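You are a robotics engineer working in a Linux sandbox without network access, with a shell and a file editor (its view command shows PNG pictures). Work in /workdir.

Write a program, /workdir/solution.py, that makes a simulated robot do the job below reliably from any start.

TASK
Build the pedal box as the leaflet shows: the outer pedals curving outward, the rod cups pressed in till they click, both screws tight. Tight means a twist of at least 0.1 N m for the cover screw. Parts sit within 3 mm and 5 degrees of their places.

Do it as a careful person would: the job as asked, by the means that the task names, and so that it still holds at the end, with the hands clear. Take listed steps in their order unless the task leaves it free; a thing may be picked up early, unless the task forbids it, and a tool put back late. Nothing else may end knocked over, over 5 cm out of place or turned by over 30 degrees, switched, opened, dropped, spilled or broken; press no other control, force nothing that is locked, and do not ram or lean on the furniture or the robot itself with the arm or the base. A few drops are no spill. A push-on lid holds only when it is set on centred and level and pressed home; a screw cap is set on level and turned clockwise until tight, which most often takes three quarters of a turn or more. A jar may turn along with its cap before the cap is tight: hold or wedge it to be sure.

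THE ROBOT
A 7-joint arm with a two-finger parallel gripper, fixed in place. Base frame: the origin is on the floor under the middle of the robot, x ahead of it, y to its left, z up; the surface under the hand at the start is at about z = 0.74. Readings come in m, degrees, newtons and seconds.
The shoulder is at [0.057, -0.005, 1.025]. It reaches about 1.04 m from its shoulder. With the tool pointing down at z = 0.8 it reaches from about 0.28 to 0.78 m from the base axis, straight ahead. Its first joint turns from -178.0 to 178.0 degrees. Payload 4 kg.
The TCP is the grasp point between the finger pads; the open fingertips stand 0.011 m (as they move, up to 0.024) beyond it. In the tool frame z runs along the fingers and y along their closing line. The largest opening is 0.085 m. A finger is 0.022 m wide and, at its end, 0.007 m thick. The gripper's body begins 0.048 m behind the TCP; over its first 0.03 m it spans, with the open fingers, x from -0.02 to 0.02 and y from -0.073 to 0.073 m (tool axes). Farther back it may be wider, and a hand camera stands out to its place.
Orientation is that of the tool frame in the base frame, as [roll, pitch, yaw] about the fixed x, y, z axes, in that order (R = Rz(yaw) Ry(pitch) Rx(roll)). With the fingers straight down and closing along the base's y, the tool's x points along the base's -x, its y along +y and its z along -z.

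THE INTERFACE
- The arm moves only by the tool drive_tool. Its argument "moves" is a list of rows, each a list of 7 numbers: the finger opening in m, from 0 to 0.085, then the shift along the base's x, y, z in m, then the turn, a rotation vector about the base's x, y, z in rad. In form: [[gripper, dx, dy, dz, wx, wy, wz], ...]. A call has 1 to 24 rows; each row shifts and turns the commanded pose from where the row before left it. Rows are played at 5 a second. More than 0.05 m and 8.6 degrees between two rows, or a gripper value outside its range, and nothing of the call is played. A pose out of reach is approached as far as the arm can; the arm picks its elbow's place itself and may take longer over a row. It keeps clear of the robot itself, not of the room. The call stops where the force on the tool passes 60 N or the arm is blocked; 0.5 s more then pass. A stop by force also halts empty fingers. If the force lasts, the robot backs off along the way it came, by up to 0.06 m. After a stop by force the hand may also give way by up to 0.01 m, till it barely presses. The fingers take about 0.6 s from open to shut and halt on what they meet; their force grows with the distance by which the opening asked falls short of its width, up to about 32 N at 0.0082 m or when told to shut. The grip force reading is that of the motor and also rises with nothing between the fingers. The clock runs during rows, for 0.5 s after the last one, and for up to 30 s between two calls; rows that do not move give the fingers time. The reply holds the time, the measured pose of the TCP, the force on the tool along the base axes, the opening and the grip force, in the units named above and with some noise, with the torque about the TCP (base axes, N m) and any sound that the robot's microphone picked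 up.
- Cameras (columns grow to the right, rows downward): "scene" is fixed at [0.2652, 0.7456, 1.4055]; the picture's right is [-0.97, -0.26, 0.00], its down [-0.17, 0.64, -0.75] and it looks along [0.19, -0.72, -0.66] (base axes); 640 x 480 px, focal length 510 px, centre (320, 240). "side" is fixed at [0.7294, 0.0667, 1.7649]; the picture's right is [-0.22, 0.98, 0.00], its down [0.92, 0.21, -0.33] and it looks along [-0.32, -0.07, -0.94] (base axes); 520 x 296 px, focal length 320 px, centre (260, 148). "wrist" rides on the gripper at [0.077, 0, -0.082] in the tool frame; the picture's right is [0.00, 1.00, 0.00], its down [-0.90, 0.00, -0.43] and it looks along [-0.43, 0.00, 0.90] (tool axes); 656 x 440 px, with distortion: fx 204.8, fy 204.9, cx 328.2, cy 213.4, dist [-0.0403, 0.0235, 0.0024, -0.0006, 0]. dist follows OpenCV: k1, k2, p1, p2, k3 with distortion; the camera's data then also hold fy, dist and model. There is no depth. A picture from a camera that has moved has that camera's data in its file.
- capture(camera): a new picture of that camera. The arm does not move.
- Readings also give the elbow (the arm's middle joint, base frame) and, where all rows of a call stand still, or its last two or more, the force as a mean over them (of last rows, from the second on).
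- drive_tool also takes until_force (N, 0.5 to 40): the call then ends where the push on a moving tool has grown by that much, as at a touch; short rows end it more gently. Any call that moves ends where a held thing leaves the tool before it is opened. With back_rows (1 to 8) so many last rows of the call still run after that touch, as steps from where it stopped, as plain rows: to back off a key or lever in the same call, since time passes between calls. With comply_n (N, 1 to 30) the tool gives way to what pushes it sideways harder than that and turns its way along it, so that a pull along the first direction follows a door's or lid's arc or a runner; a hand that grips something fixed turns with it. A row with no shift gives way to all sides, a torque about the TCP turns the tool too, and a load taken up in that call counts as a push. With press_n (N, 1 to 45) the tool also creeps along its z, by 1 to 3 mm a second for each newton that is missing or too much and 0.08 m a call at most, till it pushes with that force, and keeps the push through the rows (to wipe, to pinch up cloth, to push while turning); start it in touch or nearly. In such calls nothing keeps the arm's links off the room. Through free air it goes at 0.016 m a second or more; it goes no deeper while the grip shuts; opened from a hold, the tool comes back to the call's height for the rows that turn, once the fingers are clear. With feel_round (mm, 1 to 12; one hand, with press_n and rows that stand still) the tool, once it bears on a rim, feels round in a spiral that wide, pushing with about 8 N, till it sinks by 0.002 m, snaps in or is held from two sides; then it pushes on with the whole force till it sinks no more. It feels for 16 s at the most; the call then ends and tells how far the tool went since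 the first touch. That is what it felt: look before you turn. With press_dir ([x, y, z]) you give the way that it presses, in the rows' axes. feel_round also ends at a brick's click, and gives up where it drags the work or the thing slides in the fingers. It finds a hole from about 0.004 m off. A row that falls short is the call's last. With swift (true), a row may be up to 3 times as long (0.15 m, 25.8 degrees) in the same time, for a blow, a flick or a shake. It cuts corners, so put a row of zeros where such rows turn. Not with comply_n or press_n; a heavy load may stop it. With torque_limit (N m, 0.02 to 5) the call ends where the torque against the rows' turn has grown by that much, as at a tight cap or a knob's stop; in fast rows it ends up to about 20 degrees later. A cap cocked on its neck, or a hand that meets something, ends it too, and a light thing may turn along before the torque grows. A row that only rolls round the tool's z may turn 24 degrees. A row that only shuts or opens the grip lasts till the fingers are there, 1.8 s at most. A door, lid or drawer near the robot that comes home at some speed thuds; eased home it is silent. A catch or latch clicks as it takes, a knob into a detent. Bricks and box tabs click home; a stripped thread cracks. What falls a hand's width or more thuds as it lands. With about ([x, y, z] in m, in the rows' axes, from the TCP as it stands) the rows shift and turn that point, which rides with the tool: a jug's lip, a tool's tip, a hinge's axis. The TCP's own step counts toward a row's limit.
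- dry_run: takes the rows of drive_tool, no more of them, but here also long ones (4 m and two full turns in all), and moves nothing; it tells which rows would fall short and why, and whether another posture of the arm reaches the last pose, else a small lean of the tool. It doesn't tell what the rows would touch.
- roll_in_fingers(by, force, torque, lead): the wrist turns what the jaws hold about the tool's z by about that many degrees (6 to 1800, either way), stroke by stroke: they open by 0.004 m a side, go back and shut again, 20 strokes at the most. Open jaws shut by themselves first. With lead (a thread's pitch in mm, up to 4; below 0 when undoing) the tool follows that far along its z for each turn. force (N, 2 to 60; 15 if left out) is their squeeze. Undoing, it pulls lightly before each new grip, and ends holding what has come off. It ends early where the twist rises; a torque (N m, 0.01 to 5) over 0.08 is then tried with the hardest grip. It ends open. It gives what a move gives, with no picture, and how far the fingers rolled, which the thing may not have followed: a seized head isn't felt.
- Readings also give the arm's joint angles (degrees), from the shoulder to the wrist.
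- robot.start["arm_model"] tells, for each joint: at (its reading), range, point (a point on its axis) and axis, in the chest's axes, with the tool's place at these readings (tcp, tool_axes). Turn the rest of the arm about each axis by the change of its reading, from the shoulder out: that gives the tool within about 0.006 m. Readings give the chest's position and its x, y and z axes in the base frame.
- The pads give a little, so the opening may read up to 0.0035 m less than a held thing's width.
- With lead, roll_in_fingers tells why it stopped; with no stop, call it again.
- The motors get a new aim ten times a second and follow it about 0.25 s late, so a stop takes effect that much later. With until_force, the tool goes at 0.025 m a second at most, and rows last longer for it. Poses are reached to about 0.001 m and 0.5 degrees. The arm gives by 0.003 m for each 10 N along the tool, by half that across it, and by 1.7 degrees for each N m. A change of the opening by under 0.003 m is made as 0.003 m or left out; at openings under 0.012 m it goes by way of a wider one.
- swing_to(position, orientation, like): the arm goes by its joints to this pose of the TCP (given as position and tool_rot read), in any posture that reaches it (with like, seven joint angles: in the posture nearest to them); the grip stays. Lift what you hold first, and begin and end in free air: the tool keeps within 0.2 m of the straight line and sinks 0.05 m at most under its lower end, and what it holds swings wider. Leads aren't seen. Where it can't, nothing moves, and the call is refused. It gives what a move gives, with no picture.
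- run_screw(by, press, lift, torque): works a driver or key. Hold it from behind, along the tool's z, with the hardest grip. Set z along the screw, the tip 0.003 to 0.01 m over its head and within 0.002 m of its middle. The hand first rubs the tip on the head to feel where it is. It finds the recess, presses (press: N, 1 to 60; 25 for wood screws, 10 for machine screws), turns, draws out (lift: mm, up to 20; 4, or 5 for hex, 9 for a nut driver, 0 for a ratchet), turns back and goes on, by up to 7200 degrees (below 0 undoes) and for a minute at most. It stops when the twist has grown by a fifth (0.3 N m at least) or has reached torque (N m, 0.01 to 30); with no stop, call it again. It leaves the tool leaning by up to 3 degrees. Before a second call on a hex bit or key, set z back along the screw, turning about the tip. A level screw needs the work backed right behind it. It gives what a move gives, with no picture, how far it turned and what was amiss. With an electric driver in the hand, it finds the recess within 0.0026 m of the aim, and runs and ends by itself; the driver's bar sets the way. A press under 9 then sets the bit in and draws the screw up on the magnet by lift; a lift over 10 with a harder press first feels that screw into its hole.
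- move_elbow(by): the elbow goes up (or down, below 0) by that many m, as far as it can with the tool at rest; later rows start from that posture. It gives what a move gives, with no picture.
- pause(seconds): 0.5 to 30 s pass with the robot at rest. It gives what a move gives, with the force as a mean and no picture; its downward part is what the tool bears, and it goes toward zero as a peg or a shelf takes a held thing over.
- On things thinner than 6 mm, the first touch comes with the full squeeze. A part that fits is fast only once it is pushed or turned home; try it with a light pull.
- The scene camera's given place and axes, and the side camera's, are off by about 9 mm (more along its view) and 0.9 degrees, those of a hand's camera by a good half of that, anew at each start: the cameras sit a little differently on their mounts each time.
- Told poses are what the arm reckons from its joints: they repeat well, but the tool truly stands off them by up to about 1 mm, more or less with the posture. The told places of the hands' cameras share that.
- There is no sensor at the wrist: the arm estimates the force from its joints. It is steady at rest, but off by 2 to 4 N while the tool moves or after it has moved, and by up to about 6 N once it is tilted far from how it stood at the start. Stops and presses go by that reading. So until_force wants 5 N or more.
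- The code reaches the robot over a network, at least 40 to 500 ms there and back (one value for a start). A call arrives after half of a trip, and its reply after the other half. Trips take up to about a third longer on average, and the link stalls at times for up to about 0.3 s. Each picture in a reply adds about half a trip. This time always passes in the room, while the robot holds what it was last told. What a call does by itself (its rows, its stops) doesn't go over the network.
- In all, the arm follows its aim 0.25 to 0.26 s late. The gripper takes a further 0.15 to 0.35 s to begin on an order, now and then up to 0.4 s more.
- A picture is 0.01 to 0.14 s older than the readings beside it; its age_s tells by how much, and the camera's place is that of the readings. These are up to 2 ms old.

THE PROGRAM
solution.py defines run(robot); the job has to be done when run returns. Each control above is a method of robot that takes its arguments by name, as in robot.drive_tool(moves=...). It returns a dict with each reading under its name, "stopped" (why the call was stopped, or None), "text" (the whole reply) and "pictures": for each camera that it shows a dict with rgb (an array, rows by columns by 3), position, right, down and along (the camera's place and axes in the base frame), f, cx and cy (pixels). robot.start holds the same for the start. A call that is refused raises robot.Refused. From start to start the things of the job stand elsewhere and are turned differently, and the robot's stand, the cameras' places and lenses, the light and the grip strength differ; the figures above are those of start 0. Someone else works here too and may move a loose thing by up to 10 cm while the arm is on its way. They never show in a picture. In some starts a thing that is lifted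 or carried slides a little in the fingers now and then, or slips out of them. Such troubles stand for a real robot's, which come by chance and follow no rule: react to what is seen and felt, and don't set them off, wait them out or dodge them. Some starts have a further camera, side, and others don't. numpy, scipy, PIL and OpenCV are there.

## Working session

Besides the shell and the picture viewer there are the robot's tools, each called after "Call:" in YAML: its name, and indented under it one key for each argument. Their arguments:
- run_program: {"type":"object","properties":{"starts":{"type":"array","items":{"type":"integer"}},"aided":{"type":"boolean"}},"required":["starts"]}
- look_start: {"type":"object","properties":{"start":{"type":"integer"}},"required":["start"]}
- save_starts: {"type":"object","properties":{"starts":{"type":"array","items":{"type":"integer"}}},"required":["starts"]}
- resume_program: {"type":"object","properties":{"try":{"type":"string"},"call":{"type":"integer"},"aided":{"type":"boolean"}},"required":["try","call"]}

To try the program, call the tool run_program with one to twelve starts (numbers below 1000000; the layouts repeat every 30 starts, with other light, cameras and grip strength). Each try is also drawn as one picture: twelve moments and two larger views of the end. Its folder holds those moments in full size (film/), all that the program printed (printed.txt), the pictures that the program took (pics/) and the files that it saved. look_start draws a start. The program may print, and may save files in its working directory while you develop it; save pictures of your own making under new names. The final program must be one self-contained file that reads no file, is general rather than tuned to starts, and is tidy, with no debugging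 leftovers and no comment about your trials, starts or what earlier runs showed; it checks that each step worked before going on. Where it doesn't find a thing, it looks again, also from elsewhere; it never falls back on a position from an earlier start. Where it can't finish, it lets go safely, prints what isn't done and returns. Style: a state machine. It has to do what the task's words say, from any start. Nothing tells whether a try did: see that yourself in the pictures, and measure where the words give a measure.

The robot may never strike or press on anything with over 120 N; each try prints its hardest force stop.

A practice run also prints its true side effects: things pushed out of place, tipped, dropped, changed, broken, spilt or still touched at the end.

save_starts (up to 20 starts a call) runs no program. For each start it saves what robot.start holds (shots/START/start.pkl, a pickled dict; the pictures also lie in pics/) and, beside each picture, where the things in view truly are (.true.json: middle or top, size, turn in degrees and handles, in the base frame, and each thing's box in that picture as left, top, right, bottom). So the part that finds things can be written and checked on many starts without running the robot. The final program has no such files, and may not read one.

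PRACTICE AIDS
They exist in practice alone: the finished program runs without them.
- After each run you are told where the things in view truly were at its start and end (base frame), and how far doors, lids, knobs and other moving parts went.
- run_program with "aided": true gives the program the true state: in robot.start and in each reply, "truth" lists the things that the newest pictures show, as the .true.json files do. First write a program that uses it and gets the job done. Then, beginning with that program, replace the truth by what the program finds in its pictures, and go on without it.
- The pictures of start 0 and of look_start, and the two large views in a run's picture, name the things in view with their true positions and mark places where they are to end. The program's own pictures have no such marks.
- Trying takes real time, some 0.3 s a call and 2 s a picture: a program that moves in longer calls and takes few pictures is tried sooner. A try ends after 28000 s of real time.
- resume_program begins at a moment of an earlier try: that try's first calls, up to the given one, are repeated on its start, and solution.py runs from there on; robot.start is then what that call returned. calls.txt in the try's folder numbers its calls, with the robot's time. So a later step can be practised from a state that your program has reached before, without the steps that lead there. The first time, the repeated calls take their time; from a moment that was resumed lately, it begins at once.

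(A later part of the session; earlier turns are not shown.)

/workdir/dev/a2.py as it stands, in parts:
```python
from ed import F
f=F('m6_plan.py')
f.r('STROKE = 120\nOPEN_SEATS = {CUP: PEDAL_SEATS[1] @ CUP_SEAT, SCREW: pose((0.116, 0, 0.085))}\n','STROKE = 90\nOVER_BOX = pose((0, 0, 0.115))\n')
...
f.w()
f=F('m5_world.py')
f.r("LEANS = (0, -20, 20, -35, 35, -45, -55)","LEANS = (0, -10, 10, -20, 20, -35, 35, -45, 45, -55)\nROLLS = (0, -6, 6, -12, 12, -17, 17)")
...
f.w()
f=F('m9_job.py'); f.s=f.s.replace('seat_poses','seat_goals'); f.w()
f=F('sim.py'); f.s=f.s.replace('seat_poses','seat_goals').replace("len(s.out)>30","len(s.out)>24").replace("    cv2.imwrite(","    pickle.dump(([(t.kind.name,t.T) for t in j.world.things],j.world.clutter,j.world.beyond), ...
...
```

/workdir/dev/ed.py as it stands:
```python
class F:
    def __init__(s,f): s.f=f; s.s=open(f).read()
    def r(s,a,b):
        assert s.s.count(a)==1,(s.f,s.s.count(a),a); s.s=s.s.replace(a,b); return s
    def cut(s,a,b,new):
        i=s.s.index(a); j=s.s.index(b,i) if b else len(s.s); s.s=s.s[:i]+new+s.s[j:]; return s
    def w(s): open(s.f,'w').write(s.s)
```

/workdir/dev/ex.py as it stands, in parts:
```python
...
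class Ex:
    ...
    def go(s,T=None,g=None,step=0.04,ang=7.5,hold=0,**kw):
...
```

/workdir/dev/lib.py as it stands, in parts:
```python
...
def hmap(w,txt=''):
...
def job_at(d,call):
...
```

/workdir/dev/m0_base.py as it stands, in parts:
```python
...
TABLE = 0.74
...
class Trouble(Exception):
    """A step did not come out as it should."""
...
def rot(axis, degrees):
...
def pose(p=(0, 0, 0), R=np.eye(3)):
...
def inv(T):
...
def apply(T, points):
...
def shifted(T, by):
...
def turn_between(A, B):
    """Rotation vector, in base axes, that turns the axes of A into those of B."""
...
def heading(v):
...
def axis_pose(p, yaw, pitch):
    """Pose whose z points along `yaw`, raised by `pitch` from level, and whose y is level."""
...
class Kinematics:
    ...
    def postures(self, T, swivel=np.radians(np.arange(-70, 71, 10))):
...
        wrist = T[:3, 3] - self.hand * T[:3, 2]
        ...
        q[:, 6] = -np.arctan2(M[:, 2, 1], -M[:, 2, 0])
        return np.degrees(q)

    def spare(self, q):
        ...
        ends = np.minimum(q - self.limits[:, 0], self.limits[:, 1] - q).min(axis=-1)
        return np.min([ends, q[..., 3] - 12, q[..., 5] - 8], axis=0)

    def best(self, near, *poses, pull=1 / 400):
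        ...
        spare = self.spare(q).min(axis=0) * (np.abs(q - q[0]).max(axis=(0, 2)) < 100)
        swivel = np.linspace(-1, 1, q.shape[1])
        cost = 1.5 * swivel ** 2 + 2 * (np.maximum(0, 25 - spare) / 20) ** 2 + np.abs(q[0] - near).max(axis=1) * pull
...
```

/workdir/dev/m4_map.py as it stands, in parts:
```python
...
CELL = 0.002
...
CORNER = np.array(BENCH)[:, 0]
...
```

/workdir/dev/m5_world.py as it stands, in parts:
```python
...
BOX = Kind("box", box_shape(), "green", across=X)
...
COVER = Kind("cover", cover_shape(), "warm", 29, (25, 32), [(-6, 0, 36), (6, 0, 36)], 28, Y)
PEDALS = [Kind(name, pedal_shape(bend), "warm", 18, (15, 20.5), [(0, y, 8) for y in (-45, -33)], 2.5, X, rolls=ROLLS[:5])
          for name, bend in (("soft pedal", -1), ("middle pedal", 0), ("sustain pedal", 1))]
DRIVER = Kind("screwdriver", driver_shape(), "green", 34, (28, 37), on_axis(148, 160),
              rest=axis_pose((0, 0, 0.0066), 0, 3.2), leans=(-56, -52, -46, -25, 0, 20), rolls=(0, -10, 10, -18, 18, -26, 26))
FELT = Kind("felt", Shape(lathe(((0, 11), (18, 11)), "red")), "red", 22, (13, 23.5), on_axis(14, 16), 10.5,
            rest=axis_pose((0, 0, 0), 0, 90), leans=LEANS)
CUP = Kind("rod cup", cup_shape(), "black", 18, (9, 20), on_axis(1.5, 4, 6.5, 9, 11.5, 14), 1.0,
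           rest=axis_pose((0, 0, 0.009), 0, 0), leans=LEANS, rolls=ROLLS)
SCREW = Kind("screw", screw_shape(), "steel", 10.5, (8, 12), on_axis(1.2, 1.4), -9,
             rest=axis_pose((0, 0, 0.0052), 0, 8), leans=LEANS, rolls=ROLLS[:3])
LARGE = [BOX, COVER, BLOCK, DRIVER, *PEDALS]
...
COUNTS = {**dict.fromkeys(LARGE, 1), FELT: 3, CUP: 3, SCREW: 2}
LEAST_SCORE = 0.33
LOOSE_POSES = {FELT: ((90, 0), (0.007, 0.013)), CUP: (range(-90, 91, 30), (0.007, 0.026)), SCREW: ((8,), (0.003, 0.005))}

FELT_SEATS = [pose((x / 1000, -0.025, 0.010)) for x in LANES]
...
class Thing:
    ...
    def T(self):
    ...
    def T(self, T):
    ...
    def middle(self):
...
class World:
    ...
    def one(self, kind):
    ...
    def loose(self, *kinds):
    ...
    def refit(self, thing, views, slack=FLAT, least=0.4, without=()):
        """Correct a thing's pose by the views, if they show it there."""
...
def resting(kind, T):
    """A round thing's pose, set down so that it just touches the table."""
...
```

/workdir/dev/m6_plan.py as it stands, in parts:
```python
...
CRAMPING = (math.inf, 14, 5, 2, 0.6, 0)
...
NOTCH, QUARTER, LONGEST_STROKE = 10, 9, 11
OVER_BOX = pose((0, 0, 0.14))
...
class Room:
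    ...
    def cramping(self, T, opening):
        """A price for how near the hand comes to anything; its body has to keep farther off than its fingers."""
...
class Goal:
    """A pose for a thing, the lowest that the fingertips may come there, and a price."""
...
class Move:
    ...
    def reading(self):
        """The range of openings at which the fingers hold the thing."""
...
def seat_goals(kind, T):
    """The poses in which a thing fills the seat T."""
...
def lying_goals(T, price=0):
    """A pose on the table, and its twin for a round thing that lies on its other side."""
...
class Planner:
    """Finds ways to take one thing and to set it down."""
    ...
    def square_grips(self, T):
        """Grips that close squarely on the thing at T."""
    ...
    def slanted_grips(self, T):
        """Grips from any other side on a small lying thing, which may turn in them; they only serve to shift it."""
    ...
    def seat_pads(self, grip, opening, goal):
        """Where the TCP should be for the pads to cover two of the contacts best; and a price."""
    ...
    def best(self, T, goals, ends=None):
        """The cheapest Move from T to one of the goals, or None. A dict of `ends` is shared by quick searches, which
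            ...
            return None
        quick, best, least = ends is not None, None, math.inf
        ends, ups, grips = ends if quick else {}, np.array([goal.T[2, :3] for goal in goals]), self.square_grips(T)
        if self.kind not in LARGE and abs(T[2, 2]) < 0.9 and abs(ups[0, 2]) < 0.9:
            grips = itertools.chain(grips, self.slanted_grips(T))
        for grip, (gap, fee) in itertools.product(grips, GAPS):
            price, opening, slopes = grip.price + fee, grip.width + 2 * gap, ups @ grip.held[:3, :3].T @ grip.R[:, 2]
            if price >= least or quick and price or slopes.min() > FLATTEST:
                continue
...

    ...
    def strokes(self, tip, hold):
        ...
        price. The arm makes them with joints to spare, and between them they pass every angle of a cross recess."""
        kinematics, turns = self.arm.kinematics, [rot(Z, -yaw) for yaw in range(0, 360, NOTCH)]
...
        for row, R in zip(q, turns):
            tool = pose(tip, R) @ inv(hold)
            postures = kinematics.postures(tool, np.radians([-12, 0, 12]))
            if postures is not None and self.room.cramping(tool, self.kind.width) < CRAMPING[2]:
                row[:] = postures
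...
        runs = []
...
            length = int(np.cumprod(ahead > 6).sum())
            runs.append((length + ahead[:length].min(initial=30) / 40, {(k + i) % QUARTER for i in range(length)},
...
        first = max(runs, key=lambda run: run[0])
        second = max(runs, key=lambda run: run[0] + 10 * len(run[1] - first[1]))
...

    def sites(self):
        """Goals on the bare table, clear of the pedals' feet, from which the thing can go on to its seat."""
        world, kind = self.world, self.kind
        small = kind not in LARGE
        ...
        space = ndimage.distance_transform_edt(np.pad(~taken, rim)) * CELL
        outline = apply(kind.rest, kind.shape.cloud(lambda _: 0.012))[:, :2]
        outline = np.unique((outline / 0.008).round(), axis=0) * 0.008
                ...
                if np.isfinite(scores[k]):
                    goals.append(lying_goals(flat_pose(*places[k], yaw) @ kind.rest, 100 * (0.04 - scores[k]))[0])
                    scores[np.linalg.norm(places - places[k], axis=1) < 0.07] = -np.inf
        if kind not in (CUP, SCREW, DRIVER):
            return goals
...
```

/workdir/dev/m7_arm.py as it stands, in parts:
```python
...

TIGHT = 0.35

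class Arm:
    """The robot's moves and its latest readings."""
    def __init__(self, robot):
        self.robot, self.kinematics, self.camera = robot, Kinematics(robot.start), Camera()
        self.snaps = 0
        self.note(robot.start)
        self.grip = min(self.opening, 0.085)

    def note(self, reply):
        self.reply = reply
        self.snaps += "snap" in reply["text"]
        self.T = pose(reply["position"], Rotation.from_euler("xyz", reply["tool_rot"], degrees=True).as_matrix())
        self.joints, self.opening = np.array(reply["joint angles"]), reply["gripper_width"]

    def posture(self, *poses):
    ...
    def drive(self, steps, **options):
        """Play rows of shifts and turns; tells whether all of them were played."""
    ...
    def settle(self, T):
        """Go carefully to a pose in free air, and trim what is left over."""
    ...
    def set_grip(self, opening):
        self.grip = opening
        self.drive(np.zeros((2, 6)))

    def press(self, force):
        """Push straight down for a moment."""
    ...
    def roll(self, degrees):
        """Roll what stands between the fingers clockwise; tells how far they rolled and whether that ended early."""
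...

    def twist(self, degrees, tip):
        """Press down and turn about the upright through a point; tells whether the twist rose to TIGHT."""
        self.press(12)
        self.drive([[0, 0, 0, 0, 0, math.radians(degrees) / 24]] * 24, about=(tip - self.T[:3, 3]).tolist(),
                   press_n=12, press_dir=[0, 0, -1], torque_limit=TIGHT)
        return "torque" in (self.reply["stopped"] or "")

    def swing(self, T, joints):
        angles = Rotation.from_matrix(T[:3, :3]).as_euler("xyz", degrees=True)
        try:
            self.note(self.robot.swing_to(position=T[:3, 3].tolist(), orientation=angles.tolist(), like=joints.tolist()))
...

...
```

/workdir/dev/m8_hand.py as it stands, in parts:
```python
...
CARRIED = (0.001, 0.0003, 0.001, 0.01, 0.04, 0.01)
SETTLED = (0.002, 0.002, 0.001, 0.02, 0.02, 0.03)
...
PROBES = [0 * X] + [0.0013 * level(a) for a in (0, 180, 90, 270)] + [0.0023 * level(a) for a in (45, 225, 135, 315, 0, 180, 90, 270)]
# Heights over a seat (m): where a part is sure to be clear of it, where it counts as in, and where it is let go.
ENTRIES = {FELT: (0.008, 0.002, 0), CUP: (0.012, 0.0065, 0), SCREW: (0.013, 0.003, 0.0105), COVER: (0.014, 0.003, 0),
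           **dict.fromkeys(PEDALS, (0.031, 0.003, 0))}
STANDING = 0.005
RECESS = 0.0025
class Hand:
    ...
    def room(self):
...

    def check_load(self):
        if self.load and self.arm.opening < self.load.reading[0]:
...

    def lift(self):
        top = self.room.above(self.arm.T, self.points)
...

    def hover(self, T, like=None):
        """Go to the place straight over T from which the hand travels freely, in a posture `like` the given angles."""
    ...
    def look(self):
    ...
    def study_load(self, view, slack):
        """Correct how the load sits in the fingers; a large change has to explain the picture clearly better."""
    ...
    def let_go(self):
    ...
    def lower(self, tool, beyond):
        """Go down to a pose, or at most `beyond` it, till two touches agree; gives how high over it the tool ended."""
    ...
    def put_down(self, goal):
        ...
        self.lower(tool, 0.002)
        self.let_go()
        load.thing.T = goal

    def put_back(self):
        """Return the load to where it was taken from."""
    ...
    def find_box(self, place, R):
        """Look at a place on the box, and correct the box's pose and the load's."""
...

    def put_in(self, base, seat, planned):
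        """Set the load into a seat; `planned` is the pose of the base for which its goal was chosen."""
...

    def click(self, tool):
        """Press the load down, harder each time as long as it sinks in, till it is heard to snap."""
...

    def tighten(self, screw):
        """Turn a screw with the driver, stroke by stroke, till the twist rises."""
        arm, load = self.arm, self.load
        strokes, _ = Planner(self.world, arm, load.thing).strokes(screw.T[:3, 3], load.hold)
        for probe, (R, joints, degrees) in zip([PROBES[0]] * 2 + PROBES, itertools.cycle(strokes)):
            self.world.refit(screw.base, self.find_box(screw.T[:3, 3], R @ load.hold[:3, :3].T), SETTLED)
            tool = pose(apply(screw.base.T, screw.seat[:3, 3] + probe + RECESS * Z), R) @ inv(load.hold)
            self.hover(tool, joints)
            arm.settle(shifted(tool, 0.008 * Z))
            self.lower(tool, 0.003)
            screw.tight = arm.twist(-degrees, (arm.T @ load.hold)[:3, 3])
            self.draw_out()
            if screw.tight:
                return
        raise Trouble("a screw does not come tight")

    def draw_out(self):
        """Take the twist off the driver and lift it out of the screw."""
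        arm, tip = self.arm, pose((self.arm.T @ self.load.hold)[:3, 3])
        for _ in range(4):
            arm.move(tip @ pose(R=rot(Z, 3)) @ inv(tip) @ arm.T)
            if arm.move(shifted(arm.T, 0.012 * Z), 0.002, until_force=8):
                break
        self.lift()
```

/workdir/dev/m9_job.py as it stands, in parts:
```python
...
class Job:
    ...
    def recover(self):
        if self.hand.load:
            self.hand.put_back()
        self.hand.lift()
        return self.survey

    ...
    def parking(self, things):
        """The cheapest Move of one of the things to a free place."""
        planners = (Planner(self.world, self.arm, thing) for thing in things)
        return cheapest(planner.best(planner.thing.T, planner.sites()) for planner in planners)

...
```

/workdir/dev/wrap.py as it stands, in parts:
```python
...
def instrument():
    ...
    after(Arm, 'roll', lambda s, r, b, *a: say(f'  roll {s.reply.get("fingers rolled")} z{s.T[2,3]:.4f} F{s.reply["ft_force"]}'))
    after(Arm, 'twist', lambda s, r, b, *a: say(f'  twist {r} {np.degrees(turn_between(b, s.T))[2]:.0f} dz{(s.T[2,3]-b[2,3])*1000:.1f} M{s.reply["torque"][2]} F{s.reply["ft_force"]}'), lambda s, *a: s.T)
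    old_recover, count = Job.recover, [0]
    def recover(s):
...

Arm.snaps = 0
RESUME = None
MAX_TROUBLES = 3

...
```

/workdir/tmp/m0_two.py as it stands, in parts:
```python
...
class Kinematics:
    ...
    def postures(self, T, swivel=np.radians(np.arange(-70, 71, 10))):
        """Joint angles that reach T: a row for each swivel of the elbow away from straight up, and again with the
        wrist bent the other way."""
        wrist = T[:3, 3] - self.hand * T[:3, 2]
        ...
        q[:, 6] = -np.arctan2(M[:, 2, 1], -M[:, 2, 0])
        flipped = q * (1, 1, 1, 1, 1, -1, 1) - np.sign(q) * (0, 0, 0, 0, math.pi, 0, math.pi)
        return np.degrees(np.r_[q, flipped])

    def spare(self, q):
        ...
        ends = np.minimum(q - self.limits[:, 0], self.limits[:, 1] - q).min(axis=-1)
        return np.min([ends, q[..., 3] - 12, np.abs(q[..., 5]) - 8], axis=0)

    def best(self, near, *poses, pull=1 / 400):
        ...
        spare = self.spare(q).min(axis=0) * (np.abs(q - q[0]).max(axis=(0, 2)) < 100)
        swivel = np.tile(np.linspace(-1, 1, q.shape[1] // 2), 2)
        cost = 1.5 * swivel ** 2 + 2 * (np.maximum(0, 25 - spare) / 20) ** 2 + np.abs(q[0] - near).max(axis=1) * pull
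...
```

```bash
cd /workdir/dev; cp m0_base.py ../tmp/m0_two.py; python - <<'EOF'
from ed import F
F('m0_base.py').r('''        """Joint angles that reach T: a row for each swivel of the elbow away from straight up, and again with the
        wrist bent the other way."""''','''        """Joint angles that reach T, a row for each swivel of the elbow away from straight up. The wrist always bends
        the same way, so that no move between two postures has to stretch it."""''').r('''        flipped = q * (1, 1, 1, 1, 1, -1, 1) - np.sign(q) * (0, 0, 0, 0, math.pi, 0, math.pi)
        return np.degrees(np.r_[q, flipped])''','''        return np.degrees(q)''').r("np.abs(q[..., 5]) - 8]","q[..., 5] - 8]").r("swivel = np.tile(np.linspace(-1, 1, q.shape[1] // 2), 2)","swivel = np.linspace(-1, 1, q.shape[1])").w()
F('m6_plan.py').cut('        kinematics, turns = self.arm','        first = max(runs','''        kinematics, turns = self.arm.kinematics, [rot(Z, -yaw) for yaw in range(0, 360, NOTCH)]
        q = np.zeros((len(turns), 3, 7))
        for row, R in zip(q, turns):
            tool = pose(tip, R) @ inv(hold)
            postures = kinematics.postures(tool, np.radians([-12, 0, 12]))
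            if postures is not None and self.room.cramping(tool, self.kind.width) < CRAMPING[2]:
                row[:] = postures
        spare, q = np.minimum(kinematics.spare(q), q[..., 5] - 22).min(axis=1), q[:, 1]
        spare = np.minimum(spare, np.roll(spare, -1)) * (np.abs(q - np.roll(q, -1, axis=0)).max(axis=1) < 40)
        runs = []
        for k in range(len(turns)):
            ahead = np.roll(spare, -k)[:LONGEST_STROKE]
            length = int(np.cumprod(ahead > 6).sum())
            runs.append((length + ahead[:length].min(initial=30) / 40, {(k + i) % QUARTER for i in range(length)},
                         (turns[k], q[k], length * NOTCH)))
''').w()
EOF
timeout 570 python sim.py | cut -c1-260
```

```text
0 24s felt:2/6 felt:2/5 Pfelt:1 felt:2/5 Pcove:0 sust:1/2 soft:1/3 midd:8/5(166,0) rod :3/4 Prod :0 rod :2/3 Prod :1 rod :2/1 cove:0/0 scre:3/2 Pscre:7(180,0) scre:3/2 drv:0/1(265,-52) 110+110:0 110+110:0
1 18s felt:2/5 felt:2/6 felt:2/6 Prod :1 midd:0/2 sust:0/2 soft:0/2 rod :2/2 rod :4/2 Prod :1 rod :2/2 cove:1/0 scre:5/2 Pscre:2 scre:2/2 drv:9/1(270,-51,r10) 110+110:0 110+110:0
2 20s felt:6/5 felt:2/5 felt:1/5 sust:0/2 soft:5/2 midd:16/2(0,0) rod :2/5 Prod :0 rod :2/3 Prod :2 rod :2/3 cove:0/0 Pscre:0 scre:2/2 Pscre:2 scre:3/2 drv:0/4(263,-52) 90+90:1 80+80:2
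3 22s felt:2/5 felt:2/5 felt:2/5 Prod :1 sust:0/2 soft:0/2 midd:2/2 rod :2/3 Prod :0 rod :2/3 Prod :0 rod :2/3 cove:0/0 Pscre:1 scre:2/2 Pscre:1 scre:3/2 drv:0/3(276,-52) 100+100:1 90+90:1
4 17s felt:2/5 felt:1/2 felt:2/5 Pscre:1 sust:0/2 midd:1/2 soft:2/2 rod :3/3 rod :3/7 Prod :2 rod :2/3 cove:0/0 scre:2/2 Pscre:1 scre:2/2 drv:0/2(254,-52) 90+90:1 110+110:0
5 24s felt:2/5 felt:3/2 felt:3/2 Prod :0 soft:0/2 sust:0/2 midd:7/2 rod :2/3 Prod :3 rod :2/3 Prod :1 rod :2/3 cove:1/0 Pscre:1 scre:2/2 Pscre:8(117,0) scre:2/2 drv:0/4(269,-52) 90+90:1 80+70:2
6 24s felt:2/5 felt:2/5 felt:2/5 Prod :0 Prod :9(306,0,r12) soft:0/2 sust:0/2 midd:1/2 rod :2/3 rod :2/3 rod :2/4 cove:0/0 Pscre:1 scre:3/2 Pscre:2 scre:3/2 Sscre:9(291,0,r18) drv:0/2(310,-56) 110+110:0 100+100:1 Pscre:0
7 21s felt:7/5 felt:1/5 felt:1/5 Pscre:4 soft:0/2 midd:8/2(0,0,r-12) sust:24/2(0,0,r-12) rod :3/3 Prod :1 rod :2/3 Prod :0 rod :2/3 cove:0/0 scre:2/2 Pscre:0 scre:3/2 drv:0/3(273,-52) 110+110:0 80+80:2
8 22s felt:4/5 felt:1/5 felt:1/5 Prod :1 Prod :1 soft:0/2 sust:0/2 midd:8/2(0,0,r-12) rod :2/3 rod :2/3 Prod :0 rod :2/3 cove:0/0 Pscre:1 scre:2/2 Pscre:1 scre:2/2 drv:2/4(278,-46) 90+90:1 90+90:1
9 26s felt:1/14 felt:2/5 felt:3/6 Pcove:0 Prod :1 soft:1/2 sust:1/2 Prod :1 Srod :12(258,-10) midd:1/2 rod :2/1 rod :2/1 rod :2/1 cove:0/0 Pscre:1 scre:3/2 Pscre:1 scre:3/2 drv:0/3(259,-52) 110+110:0 80+80:2
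10 22s felt:3/5 felt:3/2 felt:2/5 Prod :0 Pscre:1 midd:0/2 soft:0/2 sust:0/2 rod :2/1 rod :2/2 Prod :0 rod :2/1 cove:0/0 scre:3/2 Pscre:4 scre:2/2 drv:0/2(268,-52) 90+90:1 110+110:0
11 18s felt:1/14 felt:2/5 felt:2/5 Prod :1 Prod :2 midd:2/2 soft:2/2 sust:3/2 rod :2/3 rod :2/2 rod :2/2 cove:0/0 scre:4/2 Pscre:1 scre:3/2 drv:0/2(260,-52) 110+110:0 90+90:1
12 24s felt:2/6 felt:2/5 felt:2/5 Prod :5 midd:0/2 sust:0/2 soft:2/2 rod :2/1 Prod :2 rod :2/1 Prod :3 rod :2/1 cove:1/0 Pscre:1 scre:2/2 Pscre:2 scre:3/2 drv:0/3(273,-52) 80+80:2 110+110:0
13 28s felt:2/5 felt:2/2 felt:2/5 Prod :0 sust:0/2 soft:0/2 midd:5/2 rod :2/3 Prod :9(332,-35) rod :2/3 Srod :12(182,0) rod :2/3 cove:0/0 Pscre:0 scre:3/2 Pscre:1 scre:3/2 drv:0/1(270,-52) 110+110:0 110+110:0
14 17s felt:1/14 felt:2/5 felt:2/5 Pcove:0 Prod :1 midd:1/2 sust:1/2 soft:4/2 rod :2/1 rod :2/2 Prod :0 rod :2/1 cove:0/0 scre:3/2 Pscre:1 scre:3/2 drv:0/3(261,-52) 80+80:2 110+110:0
15 20s felt:2/5 felt:2/2 felt:1/5 Prod :0 sust:0/2 soft:0/2 midd:8/2(0,0,r-12) rod :2/3 rod :3/4 Prod :1 rod :2/2 cove:1/0 scre:3/2 Pscre:1 scre:3/2 drv:0/2(271,-52) 110+110:0 90+90:1
16 21s felt:4/5 felt:1/5 felt:1/5 Pscre:1 soft:2/2 sust:4/2 midd:8/2(3,0,r-12) rod :3/2 rod :4/4 Prod :0 rod :2/2 cove:1/0 scre:3/2 Pscre:1 scre:3/2 drv:4/3(256,-46) 110+110:0 90+90:1
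17 21s felt:1/14 felt:2/5 felt:2/5 Prod :4 Prod :6 Sscre:13(240,0) midd:4/2 sust:2/2 soft:8/2(7,0,r12) rod :2/1 rod :3/1 rod :3/4 cove:1/0 scre:2/2 Pscre:0 scre:2/2 drv:2/3(274,-52) 110+110:0 70+70:2
18 21s felt:1/14 felt:2/5 Pfelt:0 felt:2/5 soft:0/2 sust:0/2 midd:5/2 rod :4/3 Prod :0 rod :2/3 Prod :3 rod :2/3 cove:0/0 Pscre:0 scre:2/2 Pscre:3 scre:2/2 drv:0/2(264,-52) 100+100:1 110+110:0
19 20s felt:1/14 felt:1/5 felt:2/5 Prod :0 Pscre:1 sust:0/2 soft:2/2 midd:8/2(0,0,r-12) rod :2/3 rod :5/4 Prod :8(245,10,r-6) rod :2/3 cove:0/0 scre:3/2 Pscre:1 scre:3/2 drv:2/4(271,-46) 90+90:1 80+70:2
20 29s felt:2/5 felt:2/5 felt:2/5 Prod :1 Psust:0 midd:8/2(359,0,r-12) soft:1/2 sust:1/2 rod :2/1 Prod :0 rod :2/1 Prod :7(328,-10) rod :2/1 cove:0/0 scre:3/2 Pscre:1 scre:2/2 Pscre:0 drv:0/2(260,-56) 110+110:0 90+90:1 Pscre:0
21 30s felt:1/14 felt:1/5 felt:2/5 Prod :0 Pscre:2 Prod :3 Prod :2 soft:0/2 sust:0/2 midd:8/2(0,0,r-12) rod :2/3 rod :2/3 rod :3/7 cove:0/0 scre:3/2 Pscre:1 scre:2/2 drv:9/2(269,-55,r10) 110+110:0 100+100:1
22 27s felt:1/14 Pfelt:0 felt:1/5 Pfelt:0 felt:1/5 Pscre:1 midd:8/2(0,0,r-12) sust:17/2(352,0) Prod :8(230,-20) Srod :12(269,-10) soft:0/2 rod :2/3 rod :2/3 Prod :13(355,0,r-12) rod :2/3 cove:0/0 scre:2/2 Pscre:1 scre:2/2 drv:1/4(270,-52) 80+80:2 80+80:2
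23 20s felt:1/14 felt:1/5 Pfelt:0 felt:2/5 Pcove:1 Prod :17(292,-19,r17) soft:0/2 sust:0/2 midd:7/2 rod :2/3 rod :3/6 Prod :1 rod :2/3 cove:0/0 scre:5/2 Pscre:1 scre:2/2 drv:0/3(278,-52) 80+80:2 110+110:0
24 25s felt:3/5 felt:1/5 Pfelt:2 felt:2/5 Prod :0 sust:0/3 soft:3/2 midd:8/2(2,0,r-12) rod :3/3 rod :10/4(288,45) Srod :13(183,-10) rod :2/3 cove:0/0 scre:5/2 Pscre:2 scre:2/2 drv:0/3(267,-52) 90+90:1 90+90:1
25 22s felt:5/3 felt:2/2 felt:2/5 Pcove:0 Prod :18(66,0,r-17) sust:1/2 midd:1/2 soft:1/3 rod :2/1 rod :3/1 Prod :0 rod :2/1 cove:1/0 scre:4/2 Pscre:0 scre:2/2 drv:0/2(275,-52) 110+110:0 100+100:1
26 15s felt:2/5 felt:2/5 Pfelt:0 felt:2/5 soft:0/2 sust:0/2 midd:8/2(0,0,r-12) rod :3/4 rod :6/3 Prod :0 rod :2/1 cove:0/0 scre:2/2 Pscre:4 scre:2/2 drv:5/6(265,-46) 70+70:2 70+60:2
27 19s felt:6/5 felt:2/5 Pfelt:0 felt:2/5 Pcove:1 Prod :1 sust:1/2 midd:1/2 soft:1/3 rod :2/3 rod :4/6 rod :2/2 cove:0/0 Pscre:1 scre:3/2 Pscre:2 scre:2/2 drv:0/2(270,-52) 110+110:0 100+100:1
28 19s felt:4/5 felt:1/5 felt:5/5 Prod :1 midd:5/2 soft:0/2 sust:0/2 rod :2/3 rod :2/18 Prod :0 rod :2/3 cove:1/0 Pscre:1 scre:3/2 Sscre:11(300,35) scre:2/2 drv:1/4(267,-52) 70+70:2 90+90:1
29 25s felt:2/5 felt:2/2 felt:2/2 Prod :2 Pscre:1 soft:0/2 sust:0/2 midd:5/2 rod :2/3 rod :3/4 Prod :2 rod :2/4 cove:0/0 scre:2/2 Pscre:1 scre:3/2 drv:2/1(273,-52) 110+110:0 110+110:0
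```

```bash
cd /workdir/dev; python - <<'EOF'
from ed import F
F('m5_world.py').r('''LEAST_SCORE = 0.33
''','''LEAST_SCORE = 0.33
FELT_LYING, FELT_FLIPPED = axis_pose((0, 0, 0.011), 0, 0), pose((0, 0, 0.018), rot(X, 180))
''').w()
F('m6_plan.py').r('''        quick, best, least = ends is not None, None, math.inf
        ends, ups, grips = ends if quick else {}, np.array([goal.T[2, :3] for goal in goals]), self.square_grips(T)
        if self.kind not in LARGE and abs(T[2, 2]) < 0.9 and abs(ups[0, 2]) < 0.9:
            grips = itertools.chain(grips, self.slanted_grips(T))
''','''        quick, best, least = ends is not None, None, math.inf
        ends, ups, grips = ends if quick else {}, np.array([goal.T[2, :3] for goal in goals]), self.square_grips(T)
        if self.kind is FELT and abs(T[2, 2]) < 0.9:
            grips = itertools.chain(grips, self.square_grips(T @ FELT_FLIPPED))
        if self.kind not in LARGE and abs(T[2, 2]) < 0.9 and abs(ups[0, 2]) < 0.9:
            grips = itertools.chain(grips, self.slanted_grips(T))
''').r('''    def sites(self):
        """Goals on the bare table, clear of the pedals' feet, from which the thing can go on to its seat."""
''','''    def parking(self):
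        """The cheapest Move to a free place. A felt that cannot be stood up from where it lies is laid elsewhere."""
        move = self.best(self.thing.T, self.sites(self.kind.rest))
        return self.best(self.thing.T, self.sites(FELT_LYING)) if self.kind is FELT and not move else move

    def sites(self, rest):
        """Goals at `rest` on the bare table, clear of the pedals' feet, from which the thing can go on to its seat."""
''').r("apply(kind.rest, kind.shape.cloud","apply(rest, kind.shape.cloud").r("yaw) @ kind.rest, 100","yaw) @ rest, 100").r("        if kind not in (CUP, SCREW, DRIVER):","        if rest[2, 2] > 0.9:").w()
F('m7_arm.py').r("TIGHT = 0.35","TIGHT = 0.4").r("        self.snaps = 0\n","        self.snaps, self.dropped = 0, False\n").r('''        self.snaps += "snap" in reply["text"]
''','''        self.snaps += "snap" in reply["text"]
        self.dropped |= "left the tool" in reply["text"]
''').r('''        self.grip = opening
''','''        self.grip, self.dropped = opening, False
''').cut('    def twist(','    def swing','''    def twist(self, degrees, tip):
        """Press down and turn clockwise about the upright through a point, for at most one call; tells how far, and
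        whether the twist rose to TIGHT."""
        self.press(12)
        before = self.T
        self.drive([[0, 0, 0, 0, 0, -math.radians(3)]] * min(24, math.ceil(degrees / 3)), about=(tip - self.T[:3, 3]).tolist(),
                   press_n=12, press_dir=[0, 0, -1], torque_limit=TIGHT)
        return math.degrees(turn_between(self.T, before)[2]), "torque" in (self.reply["stopped"] or "")

''').w()
F('m8_hand.py').cut('# Heights over a seat','STANDING','''# Heights over a seat (m): where a part is sure to be clear of it, where it counts as in, and where it is let go.
ENTRIES = {FELT: (0.008, 0.002, 0), CUP: (0.012, 0.0065, 0), SCREW: (0.013, 0.005, 0.0105), COVER: (0.016, 0.0065, 0),
           **dict.fromkeys(PEDALS, (0.031, 0.008, 0))}
''').cut('    def check_load','    def lift','''    def holds(self):
        """Tell whether there is a load, and forget it if it has left the fingers."""
        if self.load and (self.arm.dropped or self.arm.opening < self.load.reading[0]):
            self.load = None
        return bool(self.load)

    def check_load(self):
        if (load := self.load) and not self.holds():
            raise Trouble(f"the {load.thing.kind.name} has slipped out of the fingers")

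''').cut('    def put_in','        self.let_go()\n        thing.build_in','''    def entries(self, aim, spread, clear, home, beyond):
        """Lower the load from `clear` over a pose, and over places that the matrix `spread` lays round it; yields the
        tool's pose for each place at which it comes down to within `home`."""
        arm = self.arm
        for probe in PROBES:
            tool = shifted(aim @ inv(self.load.hold), spread @ probe)
            arm.move(shifted(arm.T, max(0, tool[2, 3] + clear - arm.T[2, 3]) * Z))
            arm.settle(shifted(tool, clear * Z))
            if self.lower(tool, beyond) < home:
                yield tool

    def put_in(self, base, seat, planned):
        """Set the load into a seat; `planned` is the pose of the base for which its goal was chosen."""
        load, thing = self.load, self.load.thing
        clear, home, _ = ENTRIES[thing.kind]
        goal = inv(planned) @ load.goal
        views = self.find_box((base.T @ seat)[:3, 3], (base.T @ goal @ inv(load.hold))[:3, :3])
        if base.base:
            self.world.refit(base, views, SETTLED, without=[thing])
        self.hover(base.T @ goal @ inv(load.hold))
        self.study_load(self.look(), CARRIED)
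        entries = self.entries(base.T @ goal, base.T[:3, :3], clear, home, 0.003 * (thing.kind is not SCREW))
        if not any(thing.kind is not CUP or self.click(tool) for tool in entries):
            raise Trouble(f"the {thing.kind.name} does not go into its seat")
''').cut('    def tighten',None,'''    def tighten(self, screw):
        """Feel for a screw's recess with the driver, and turn it stroke by stroke till the twist rises."""
        load = self.load
        strokes, _ = Planner(self.world, self.arm, load.thing).strokes(screw.T[:3, 3], load.hold)
        for home, (R, joints, degrees) in itertools.product((0.001, 0.004), strokes):
            axes = R @ load.hold[:3, :3].T
            self.world.refit(screw.base, self.find_box(screw.T[:3, 3], axes), SETTLED)
            self.gauge(pose(apply(screw.base.T, screw.seat[:3, 3] * (0.88, 1, 1)), R), joints)
            aim = pose(apply(screw.base.T, screw.seat[:3, 3] + RECESS * Z), R)
            for _ in self.entries(aim, 1.5 * rot(Z, heading(axes[:, 0])), 0.007, home, 0.003):
                screw.tight = self.wrench(degrees)
                self.draw_out()
                if screw.tight:
                    return self.lift()
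        raise Trouble("a screw does not come tight")

    def gauge(self, place, joints):
        """Touch a place on the cover with the driver's tip, to learn how far the driver stands out of the hand."""
        arm, load = self.arm, self.load
        tool = place @ inv(load.hold)
        self.hover(tool, joints)
        arm.settle(shifted(tool, 0.012 * Z))
        longer = self.lower(tool, 0.007)
        if abs(longer) > 0.006:
            raise Trouble("the screwdriver has shifted in the fingers")
        load.hold = load.hold @ pose(-longer * Z)

    def wrench(self, degrees):
        """Turn the driver by up to so many degrees; tells whether the twist stopped it twice at the same angle."""
        was_stopped = False
        while degrees > 6 or was_stopped and degrees > -6:
            turned, stopped = self.arm.twist(max(degrees, 15), (self.arm.T @ self.load.hold)[:3, 3])
            self.check_load()
            if stopped and was_stopped and turned < 12:
                return True
            if stopped:
                self.slacken()
            was_stopped, degrees = stopped, degrees - max(turned, 3)
        return False

    def slacken(self):
        """Take the twist off the driver."""
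        tip = pose((self.arm.T @ self.load.hold)[:3, 3])
        self.arm.move(tip @ pose(R=rot(Z, 3)) @ inv(tip) @ self.arm.T)

    def draw_out(self):
        for _ in range(4):
            self.slacken()
            if self.arm.move(shifted(self.arm.T, 0.012 * Z), 0.002, until_force=8):
                return
''').w()
F('m9_job.py').r('''        if self.hand.load:
            self.hand.put_back()
        self.hand.lift()''','''        if self.hand.holds():
            self.hand.put_back()
        self.hand.lift()''').r('''                if self.hand.load:
                    action()''','''                if self.hand.holds():
                    action()''').r('''        planners = (Planner(self.world, self.arm, thing) for thing in things)
        return cheapest(planner.best(planner.thing.T, planner.sites()) for planner in planners)''','''        return cheapest(Planner(self.world, self.arm, thing).parking() for thing in things)''').w()
F('wrap.py').r('''say(f'  twist {r} {np.degrees(turn_between(b, s.T))[2]:.0f} dz''','''say(f'  twist {r[1]} {r[0]:.0f} dz''').r('''    old_recover, count''','''    yaws = lambda: [t['yaw'] for t in P.truth or () if t['name'] == 'cover screw']
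    after(Hand, 'tighten', lambda s, r, b, th: (s.look(), say(f'  TIGHT {b} -> {yaws()}')), lambda s, th: yaws())
    old_recover, count''').r("Arm.snaps = 0\n","Arm.snaps = 0\nArm.dropped = False\n").w()
EOF
cat > t6.py <<'EOF'
from lib import *
j=job_at('027_start9',400); w=j.world
class R: start=load('../shots/0/start.pkl')
arm=Arm(R)
for f in w.loose(FELT):
    t0=time.time(); m=Planner(w,arm,f).parking(); print(f.T[2,2],f.middle,m and (m.taking,m.cost,m.goal[2,2]),time.time()-t0)
f=[f for f in w.loose(FELT) if abs(f.T[2,2])<.9][0]; p=f.middle
for yaw in range(0,180,20):
    f.T=resting(FELT,axis_pose(p,yaw,0)); m=Planner(w,arm,f).parking(); print(yaw,m and (round(m.taking),round(m.cost),m.goal[2,2]))
EOF
python t6.py; python mk.py t=10
```

```text
2.2204460492503128e-16 [ 0.7439 -0.1303  0.751 ] None 0.6302375793457031
0 (1, 2, np.float64(1.0))
20 (3, 6, np.float64(0.9999999999999999))
40 None
60 None
80 (2, 5, np.float64(0.9999999999999999))
100 (1, 2, np.float64(1.0))
120 (0, 2, np.float64(1.0))
140 (1, 3, np.float64(1.0))
160 (1, 3, np.float64(1.0))
```

```bash
cd /workdir/dev; cat > t6.py <<'EOF'
from lib import *
j=job_at('027_start9',400); w=j.world
class R: start=load('../shots/0/start.pkl')
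arm=Arm(R)
f=[f for f in w.loose(FELT) if abs(f.T[2,2])<.9][0]; print(heading(f.T[:3,2]))
P=Planner(w,arm,f); s=P.sites(FELT_LYING); print(len(s))
for g in P.square_grips(f.T):
    place,sh=P.seat_pads(g,.032,lying_goals(f.T)[0]); T=pose(place,g.R)
    print(round(heading(T[:3,1])-90)%360,round(math.degrees(math.asin(-T[2,0]))),round(sh,1),P.arm.posture(shifted(T,.075*Z),T) is not None,P.room.cramping(T,.032))
im=hmap(w); c=((f.middle[:2]-CORNER)/CELL).astype(int); cv2.circle(im,(int(c[1]),int(c[0])),10,(255,255,255)); cv2.imwrite('../tmp/a.png',im)
EOF
python t6.py
```

```text
-114.64679836594895
0
245 0 0.1 True 0
245 -10 0.1 True 0
245 10 0.1 True 0
245 -20 0.1 True inf
245 20 0.1 False 0
245 -35 0.1 True inf
245 35 0.1 False inf
245 -45 0.1 True inf
245 45 0.1 False inf
245 -55 0.1 True inf
65 0 0.1 True 14
65 -10 0.1 True 0
65 10 0.1 True inf
65 -20 0.1 False 0
65 20 0.1 True inf
65 -35 0.1 False 0
65 35 0.1 True inf
65 -45 0.1 False 2
65 45 0.1 True inf
65 -55 0.1 False inf
```

View /workdir/tmp/a.png

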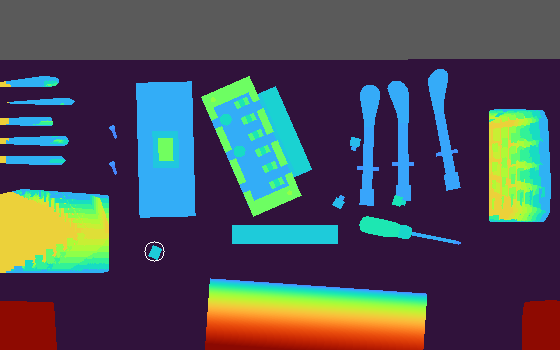

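```bash
cd /workdir/dev; python - <<'EOF'
from ed import F
F('m6_plan.py').r('''        seats, ends = seat_goals(kind, world.one(BOX).T @ OVER_BOX), {}
''','''        seats, ends = seat_goals(kind, world.one(BOX).T @ OVER_BOX), {}
        if kind is FELT:
            seats = [Goal(seat.T, TABLE) for seat in seats]
''').w()
EOF
cat > t6.py <<'EOF'
from lib import *
j=job_at('027_start9',400); w=j.world
class R: start=load('../shots/0/start.pkl')
arm=Arm(R)
f=[f for f in w.loose(FELT) if abs(f.T[2,2])<.9][0]
for _ in range(2):
    t0=time.time(); m=Planner(w,arm,f).parking(); print(f.T[2,2],f.middle,m and (m.taking,m.cost,m.goal[2,2]),time.time()-t0); f.T=m.goal
EOF
python t6.py; python mk.py t=10
```

```text
2.2204460492503128e-16 [ 0.7439 -0.1303  0.751 ] (np.float64(0.23536844275284602), np.float64(2.9136842620546775), np.float64(2.220446049250313e-16)) 2.586238384246826
2.220446049250313e-16 [ 0.7269 -0.0822  0.751 ] (np.float64(1.0008532114880055), np.float64(2.5706606342882403), np.float64(1.0)) 0.6268060207366943
```

Call:
run_program:
  starts: [0,2,5,6,7,8,9,10,11,12,13,14]
  aided: true

```text
start 0: the simulator could not run this start; take another

start 2: the program ran to its end; ended at 2172 s after 1008 calls; force stops 0; side effects: none; picture: runs/028_start2/film.png
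truly, at the start (base frame, m): pedal box middle [0.583, 0.066, 0.772], turned -91.0 degrees; felt buffer middle [0.461, -0.007, 0.749], turned 38.0 degrees; soft pedal middle [0.546, 0.427, 0.748], turned -93.0 degrees; felt buffer middle [0.656, -0.253, 0.749], turned -144.0 degrees; sostenuto pedal middle [0.541, 0.252, 0.747], turned -90.0 degrees; felt buffer middle [0.547, -0.268, 0.749], turned -76.0 degrees; sustain pedal middle [0.519, 0.311, 0.748], turned -90.0 degrees; pedal box cover middle [0.508, -0.15, 0.768], turned -2.0 degrees; rod cup middle [0.57, 0.286, 0.749], turned 105.0 degrees; rod cup middle [0.704, -0.124, 0.749], turned -101.0 degrees; rod cup middle [0.684, 0.244, 0.752], turned -3.0 degrees; cover screw middle [0.715, -0.07, 0.744], turned 167.0 degrees; cover screw middle [0.761, 0.164, 0.744], turned 169.0 degrees; parts block middle [0.708, 0.08, 0.751], turned -90.0 degrees
truly, at the end (base frame, m): pedal box middle [0.583, 0.066, 0.772], turned -91.0 degrees; soft pedal middle [0.533, 0.142, 0.775], turned -90.0 degrees; felt buffer middle [0.539, 0.137, 0.759], turned 127.0 degrees; sostenuto pedal middle [0.532, 0.067, 0.775], turned -92.0 degrees; sustain pedal middle [0.531, -0.009, 0.775], turned -92.0 degrees; pedal box cover middle [0.563, 0.067, 0.824], turned 89.0 degrees; rod cup middle [0.639, 0.064, 0.786], turned -158.0 degrees; rod cup middle [0.64, 0.135, 0.786], turned -46.0 degrees; rod cup middle [0.638, -0.006, 0.786], turned 92.0 degrees; cross screwdriver middle [0.74, 0.324, 0.755], turned 84.0 degrees; parts block middle [0.708, 0.08, 0.751], turned -90.0 degrees; leaflet middle [0.908, 0.118, 0.873], turned -90.0 degrees; hammer head middle [0.658, 0.539, 0.778], turned -180.0 degrees; hammer head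 middle [0.614, 0.539, 0.778], turned 180.0 degrees; hammer head middle [0.57, 0.539, 0.778], turned -180.0 degrees; peg board middle [0.57, 0.54, 0.761], turned -90.0 degrees
The pedal box is built.

start 5: the program ran to its end; ended at 2424 s after 1398 calls; force stops 0; side effects: none; picture: runs/028_start5/film.png
truly, at the start (base frame, m): pedal box middle [0.593, 0.108, 0.772], turned -94.0 degrees; felt buffer middle [0.727, -0.039, 0.749], turned 78.0 degrees; soft pedal middle [0.549, 0.456, 0.748], turned -78.0 degrees; felt buffer middle [0.754, 0.099, 0.749], turned -1.0 degrees; sostenuto pedal middle [0.511, 0.287, 0.747], turned -88.0 degrees; felt buffer middle [0.722, -0.193, 0.749], turned 153.0 degrees; sustain pedal middle [0.519, 0.361, 0.748], turned -90.0 degrees; pedal box cover middle [0.512, -0.13, 0.768], turned -7.0 degrees; rod cup middle [0.775, -0.06, 0.749], turned -77.0 degrees; rod cup middle [0.474, 0.193, 0.749], turned -72.0 degrees; rod cup middle [0.776, -0.025, 0.749], turned 171.0 degrees; cover screw middle [0.691, -0.098, 0.744], turned 156.0 degrees; cover screw middle [0.754, 0.045, 0.744], turned -127.0 degrees; black plug middle [0.442, -0.311, 0.747], turned 0.0 degrees; white plug middle [0.402, -0.341, 0.747], turned 0.0 degrees; red plug middle [0.52, -0.323, 0.747], turned 0.0 degrees
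truly, at the end (base frame, m): pedal box middle [0.593, 0.109, 0.772], turned -94.0 degrees; felt buffer middle [0.548, 0.112, 0.759], turned 179.0 degrees; soft pedal middle [0.547, 0.187, 0.775], turned -94.0 degrees; felt buffer middle [0.553, 0.182, 0.759], turned -50.0 degrees; sostenuto pedal middle [0.542, 0.112, 0.775], turned -94.0 degrees; felt buffer middle [0.543, 0.042, 0.759], turned 15.0 degrees; sustain pedal middle [0.537, 0.037, 0.775], turned -94.0 degrees; pedal box cover middle [0.573, 0.11, 0.824], turned 86.0 degrees; rod cup middle [0.648, 0.105, 0.786], turned -41.0 degrees; rod cup middle [0.653, 0.174, 0.786], turned -58.0 degrees; rod cup middle [0.644, 0.034, 0.786], turned 125.0 degrees; cover screw middle [0.581, 0.226, 0.803], turned -128.0 degrees; cover screw middle [0.563, -0.016, 0.815], turned 7.0 degrees; parts block middle [0.708, 0.13, 0.751], turned -90.0 degrees; leaflet middle [0.913, 0.029, 0.873], turned -93.0 degrees; black plug middle [0.442, -0.311, 0.747], turned 0.0 degrees
fit_felt: the arm was stopped on its way (the held thing left the tool; the commanded pose is now the measured one)
run_down: the fingertips do not come down on the cover beside the screw
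run_down: the fingertips do not come down on the cover beside the screw
run_down: the fingertips do not come down on the cover beside the screw
run_down: the fingertips do not come down on the cover beside the screw
run_down: the fingertips do not come down on the cover beside the screw
run_down: the fingertips do not come down on the cover beside the screw
Not done: 1 screws to run down, 2 screws to tighten

start 6: the program ran to its end; ended at 2827 s after 1468 calls; force stops 0; side effects: none; picture: runs/028_start6/film.png
truly, at the start (base frame, m): pedal box middle [0.594, 0.144, 0.772], turned -94.0 degrees; felt buffer middle [0.405, 0.204, 0.749], turned -177.0 degrees; soft pedal middle [0.507, 0.494, 0.748], turned -85.0 degrees; felt buffer middle [0.716, -0.095, 0.749], turned -98.0 degrees; sostenuto pedal middle [0.541, 0.338, 0.747], turned -95.0 degrees; felt buffer middle [0.444, 0.149, 0.749], turned -169.0 degrees; sustain pedal middle [0.519, 0.411, 0.748], turned -90.0 degrees; pedal box cover middle [0.547, -0.087, 0.768], turned -179.0 degrees; rod cup middle [0.627, 0.506, 0.763], turned 36.0 degrees; rod cup middle [0.472, 0.245, 0.749], turned 51.0 degrees; rod cup middle [0.777, 0.027, 0.749], turned 69.0 degrees; cover screw middle [0.78, 0.213, 0.744], turned 73.0 degrees; cover screw middle [0.749, -0.048, 0.744], turned 69.0 degrees; red plug middle [0.52, -0.273, 0.747], turned 0.0 degrees; yellow plug middle [0.559, -0.279, 0.747], turned 0.0 degrees; black plug middle [0.442, -0.261, 0.747], turned 0.0 degrees
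truly, at the end (base frame, m): pedal box middle [0.595, 0.145, 0.772], turned -94.0 degrees; felt buffer middle [0.55, 0.148, 0.759], turned -107.0 degrees; soft pedal middle [0.549, 0.223, 0.775], turned -94.0 degrees; felt buffer middle [0.554, 0.218, 0.759], turned -42.0 degrees; sostenuto pedal middle [0.544, 0.148, 0.775], turned -94.0 degrees; felt buffer middle [0.545, 0.078, 0.759], turned -82.0 degrees; sustain pedal middle [0.539, 0.073, 0.775], turned -93.0 degrees; pedal box cover middle [0.575, 0.146, 0.824], turned -94.0 degrees; rod cup middle [0.655, 0.211, 0.786], turned -35.0 degrees; rod cup middle [0.646, 0.073, 0.786], turned -174.0 degrees; rod cup middle [0.651, 0.142, 0.786], turned 165.0 degrees; cross screwdriver middle [0.754, 0.417, 0.755], turned 111.0 degrees; parts block middle [0.708, 0.18, 0.751], turned -90.0 degrees; hammer head middle [0.658, 0.639, 0.778], turned -180.0 degrees; hammer head middle [0.614, 0.639, 0.778], turned 180.0 degrees; leaflet middle [0.924, 0.087, 0.873], turned -93.0 degrees
fit_felt: the arm was stopped on its way (the held thing left the tool; the commanded pose is now the measured one)
fit_cup: the arm was stopped on its way (the held thing left the tool; the commanded pose is now the measured one)
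fit_screw: the arm was stopped on its way (the held thing left the tool; the commanded pose is now the measured one)
fit_screw: the screw has slipped out of the fingers
The pedal box is built.

start 7: the simulator could not run this start; take another

start 8: the simulator could not run this start; take another

start 9: the simulator could not run this start; take another

start 10: the simulator could not run this start; take another

start 11: the program did not end by itself; ended at 93 s after 57 calls; force stops 0; side effects: none; picture: runs/028_start11/film.png
truly, at the start (base frame, m): pedal box middle [0.502, 0.166, 0.772], turned -100.0 degrees; felt buffer middle [0.673, -0.065, 0.749], turned 124.0 degrees; soft pedal middle [0.444, 0.511, 0.748], turned -79.0 degrees; felt buffer middle [0.75, -0.113, 0.749], turned -61.0 degrees; sostenuto pedal middle [0.483, 0.354, 0.747], turned -87.0 degrees; felt buffer middle [0.638, -0.01, 0.749], turned -128.0 degrees; sustain pedal middle [0.458, 0.411, 0.748], turned -87.0 degrees; pedal box cover middle [0.453, -0.104, 0.768], turned 156.0 degrees; rod cup middle [0.564, 0.423, 0.761], turned 81.0 degrees; rod cup middle [0.432, 0.35, 0.763], turned 3.0 degrees; rod cup middle [0.443, 0.385, 0.749], turned -45.0 degrees; cover screw middle [0.674, -0.13, 0.744], turned 160.0 degrees; cover screw middle [0.656, 0.055, 0.744], turned 18.0 degrees; yellow plug middle [0.509, -0.279, 0.747], turned 0.0 degrees; red plug middle [0.47, -0.273, 0.747], turned 0.0 degrees; blue plug middle [0.431, -0.301, 0.747], turned 0.0 degrees
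truly, at the end (base frame, m): pedal box middle [0.502, 0.166, 0.772], turned -100.0 degrees; felt buffer middle [0.673, -0.065, 0.749], turned 124.0 degrees; soft pedal middle [0.444, 0.511, 0.748], turned -79.0 degrees; felt buffer middle [0.75, -0.113, 0.749], turned -61.0 degrees; sostenuto pedal middle [0.483, 0.354, 0.747], turned -87.0 degrees; felt buffer middle [0.638, -0.01, 0.749], turned -128.0 degrees; sustain pedal middle [0.458, 0.411, 0.748], turned -87.0 degrees; pedal box cover middle [0.453, -0.104, 0.768], turned 156.0 degrees; rod cup middle [0.564, 0.423, 0.761], turned 81.0 degrees; rod cup middle [0.432, 0.35, 0.763], turned 3.0 degrees; rod cup middle [0.443, 0.385, 0.749], turned -45.0 degrees; cover screw middle [0.674, -0.13, 0.744], turned 160.0 degrees; cover screw middle [0.656, 0.055, 0.744], turned 18.0 degrees; parts block middle [0.658, 0.18, 0.751], turned -90.0 degrees; red plug middle [0.47, -0.273, 0.747], turned 0.0 degrees; yellow plug middle [0.509, -0.279, 0.747], turned 0.0 degrees

start 12: the simulator could not run this start; take another

start 13: the simulator could not run this start; take another

start 14: the simulator could not run this start; take another
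```

```bash
cd /workdir/runs; ls -d 028*; for d in 028*; do echo $d $(ls $d | tr '\n' ' ') ; tail -n 2 $d/trace.txt 2>/dev/null | cut -c1-150; tail -n 3 $d/printed.txt 2>/dev/null | cut -c1-200; done; free -m; cat /sys/fs/cgroup/memory.events /sys/fs/cgroup/memory.peak 2>/dev/null; df -h /workdir | tail -1; du -sh /workdir/runs
```

```text
028_start0
028_start10
028_start11
028_start12
028_start13
028_start14
028_start2
028_start5
028_start6
028_start7
028_start8
028_start9
028_start0 check.pkl log.pkl pics printed.txt solution.py trace.txt
[0 0s] == survey
[55 80s] stock missing [] cpu 82
028_start10 check.pkl log.pkl pics printed.txt solution.py trace.txt
[0 0s] == survey
028_start11 calls.txt check.pkl film film.png log.pkl pics printed.txt solution.py trace.txt
[0 0s] == survey
028_start12 check.pkl log.pkl pics printed.txt solution.py trace.txt
[0 0s] == survey
028_start13 check.pkl log.pkl pics printed.txt solution.py trace.txt
[0 0s] == survey
028_start14 check.pkl log.pkl pics printed.txt solution.py trace.txt
[0 0s] == survey
028_start2 calls.txt check.pkl film film.png log.pkl pics printed.txt solution.py trace.txt
[1006 2168s]   lower -1.0 (263,-52,0) F[0.9, 2.0, -1.3]
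[1008 2172s] END cpu 143
The pedal box is built.
028_start5 calls.txt check.pkl film film.png log.pkl pics printed.txt solution.py trace.txt
[1397 2420s] == give_up
[1398 2424s] END cpu 190
run_down: the fingertips do not come down on the cover beside the screw
run_down: the fingertips do not come down on the cover beside the screw
Not done: 1 screws to run down, 2 screws to tighten
028_start6 calls.txt check.pkl film film.png log.pkl pics printed.txt solution.py trace.txt
[1466 2824s]   lower 2.6 (292,-1,18) F[0.6, 1.5, 1.6]
[1468 2827s] END cpu 210
fit_screw: the arm was stopped on its way (the held thing left the tool; the commanded pose is now the measured one)
fit_screw: the screw has slipped out of the fingers
The pedal box is built.
028_start7 check.pkl log.pkl pics printed.txt solution.py trace.txt
[0 0s] == survey
028_start8 check.pkl log.pkl pics printed.txt solution.py trace.txt
[0 0s] == survey
028_start9 check.pkl log.pkl pics printed.txt solution.py trace.txt
[0 0s] == survey
               total        used        free      shared  buff/cache   available
Mem:            3984         371        3347          13         493        3613
Swap:              0           0           0
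/dev/vda        252G  5.2G   77G   7% /
3.6G	/workdir/runs
```

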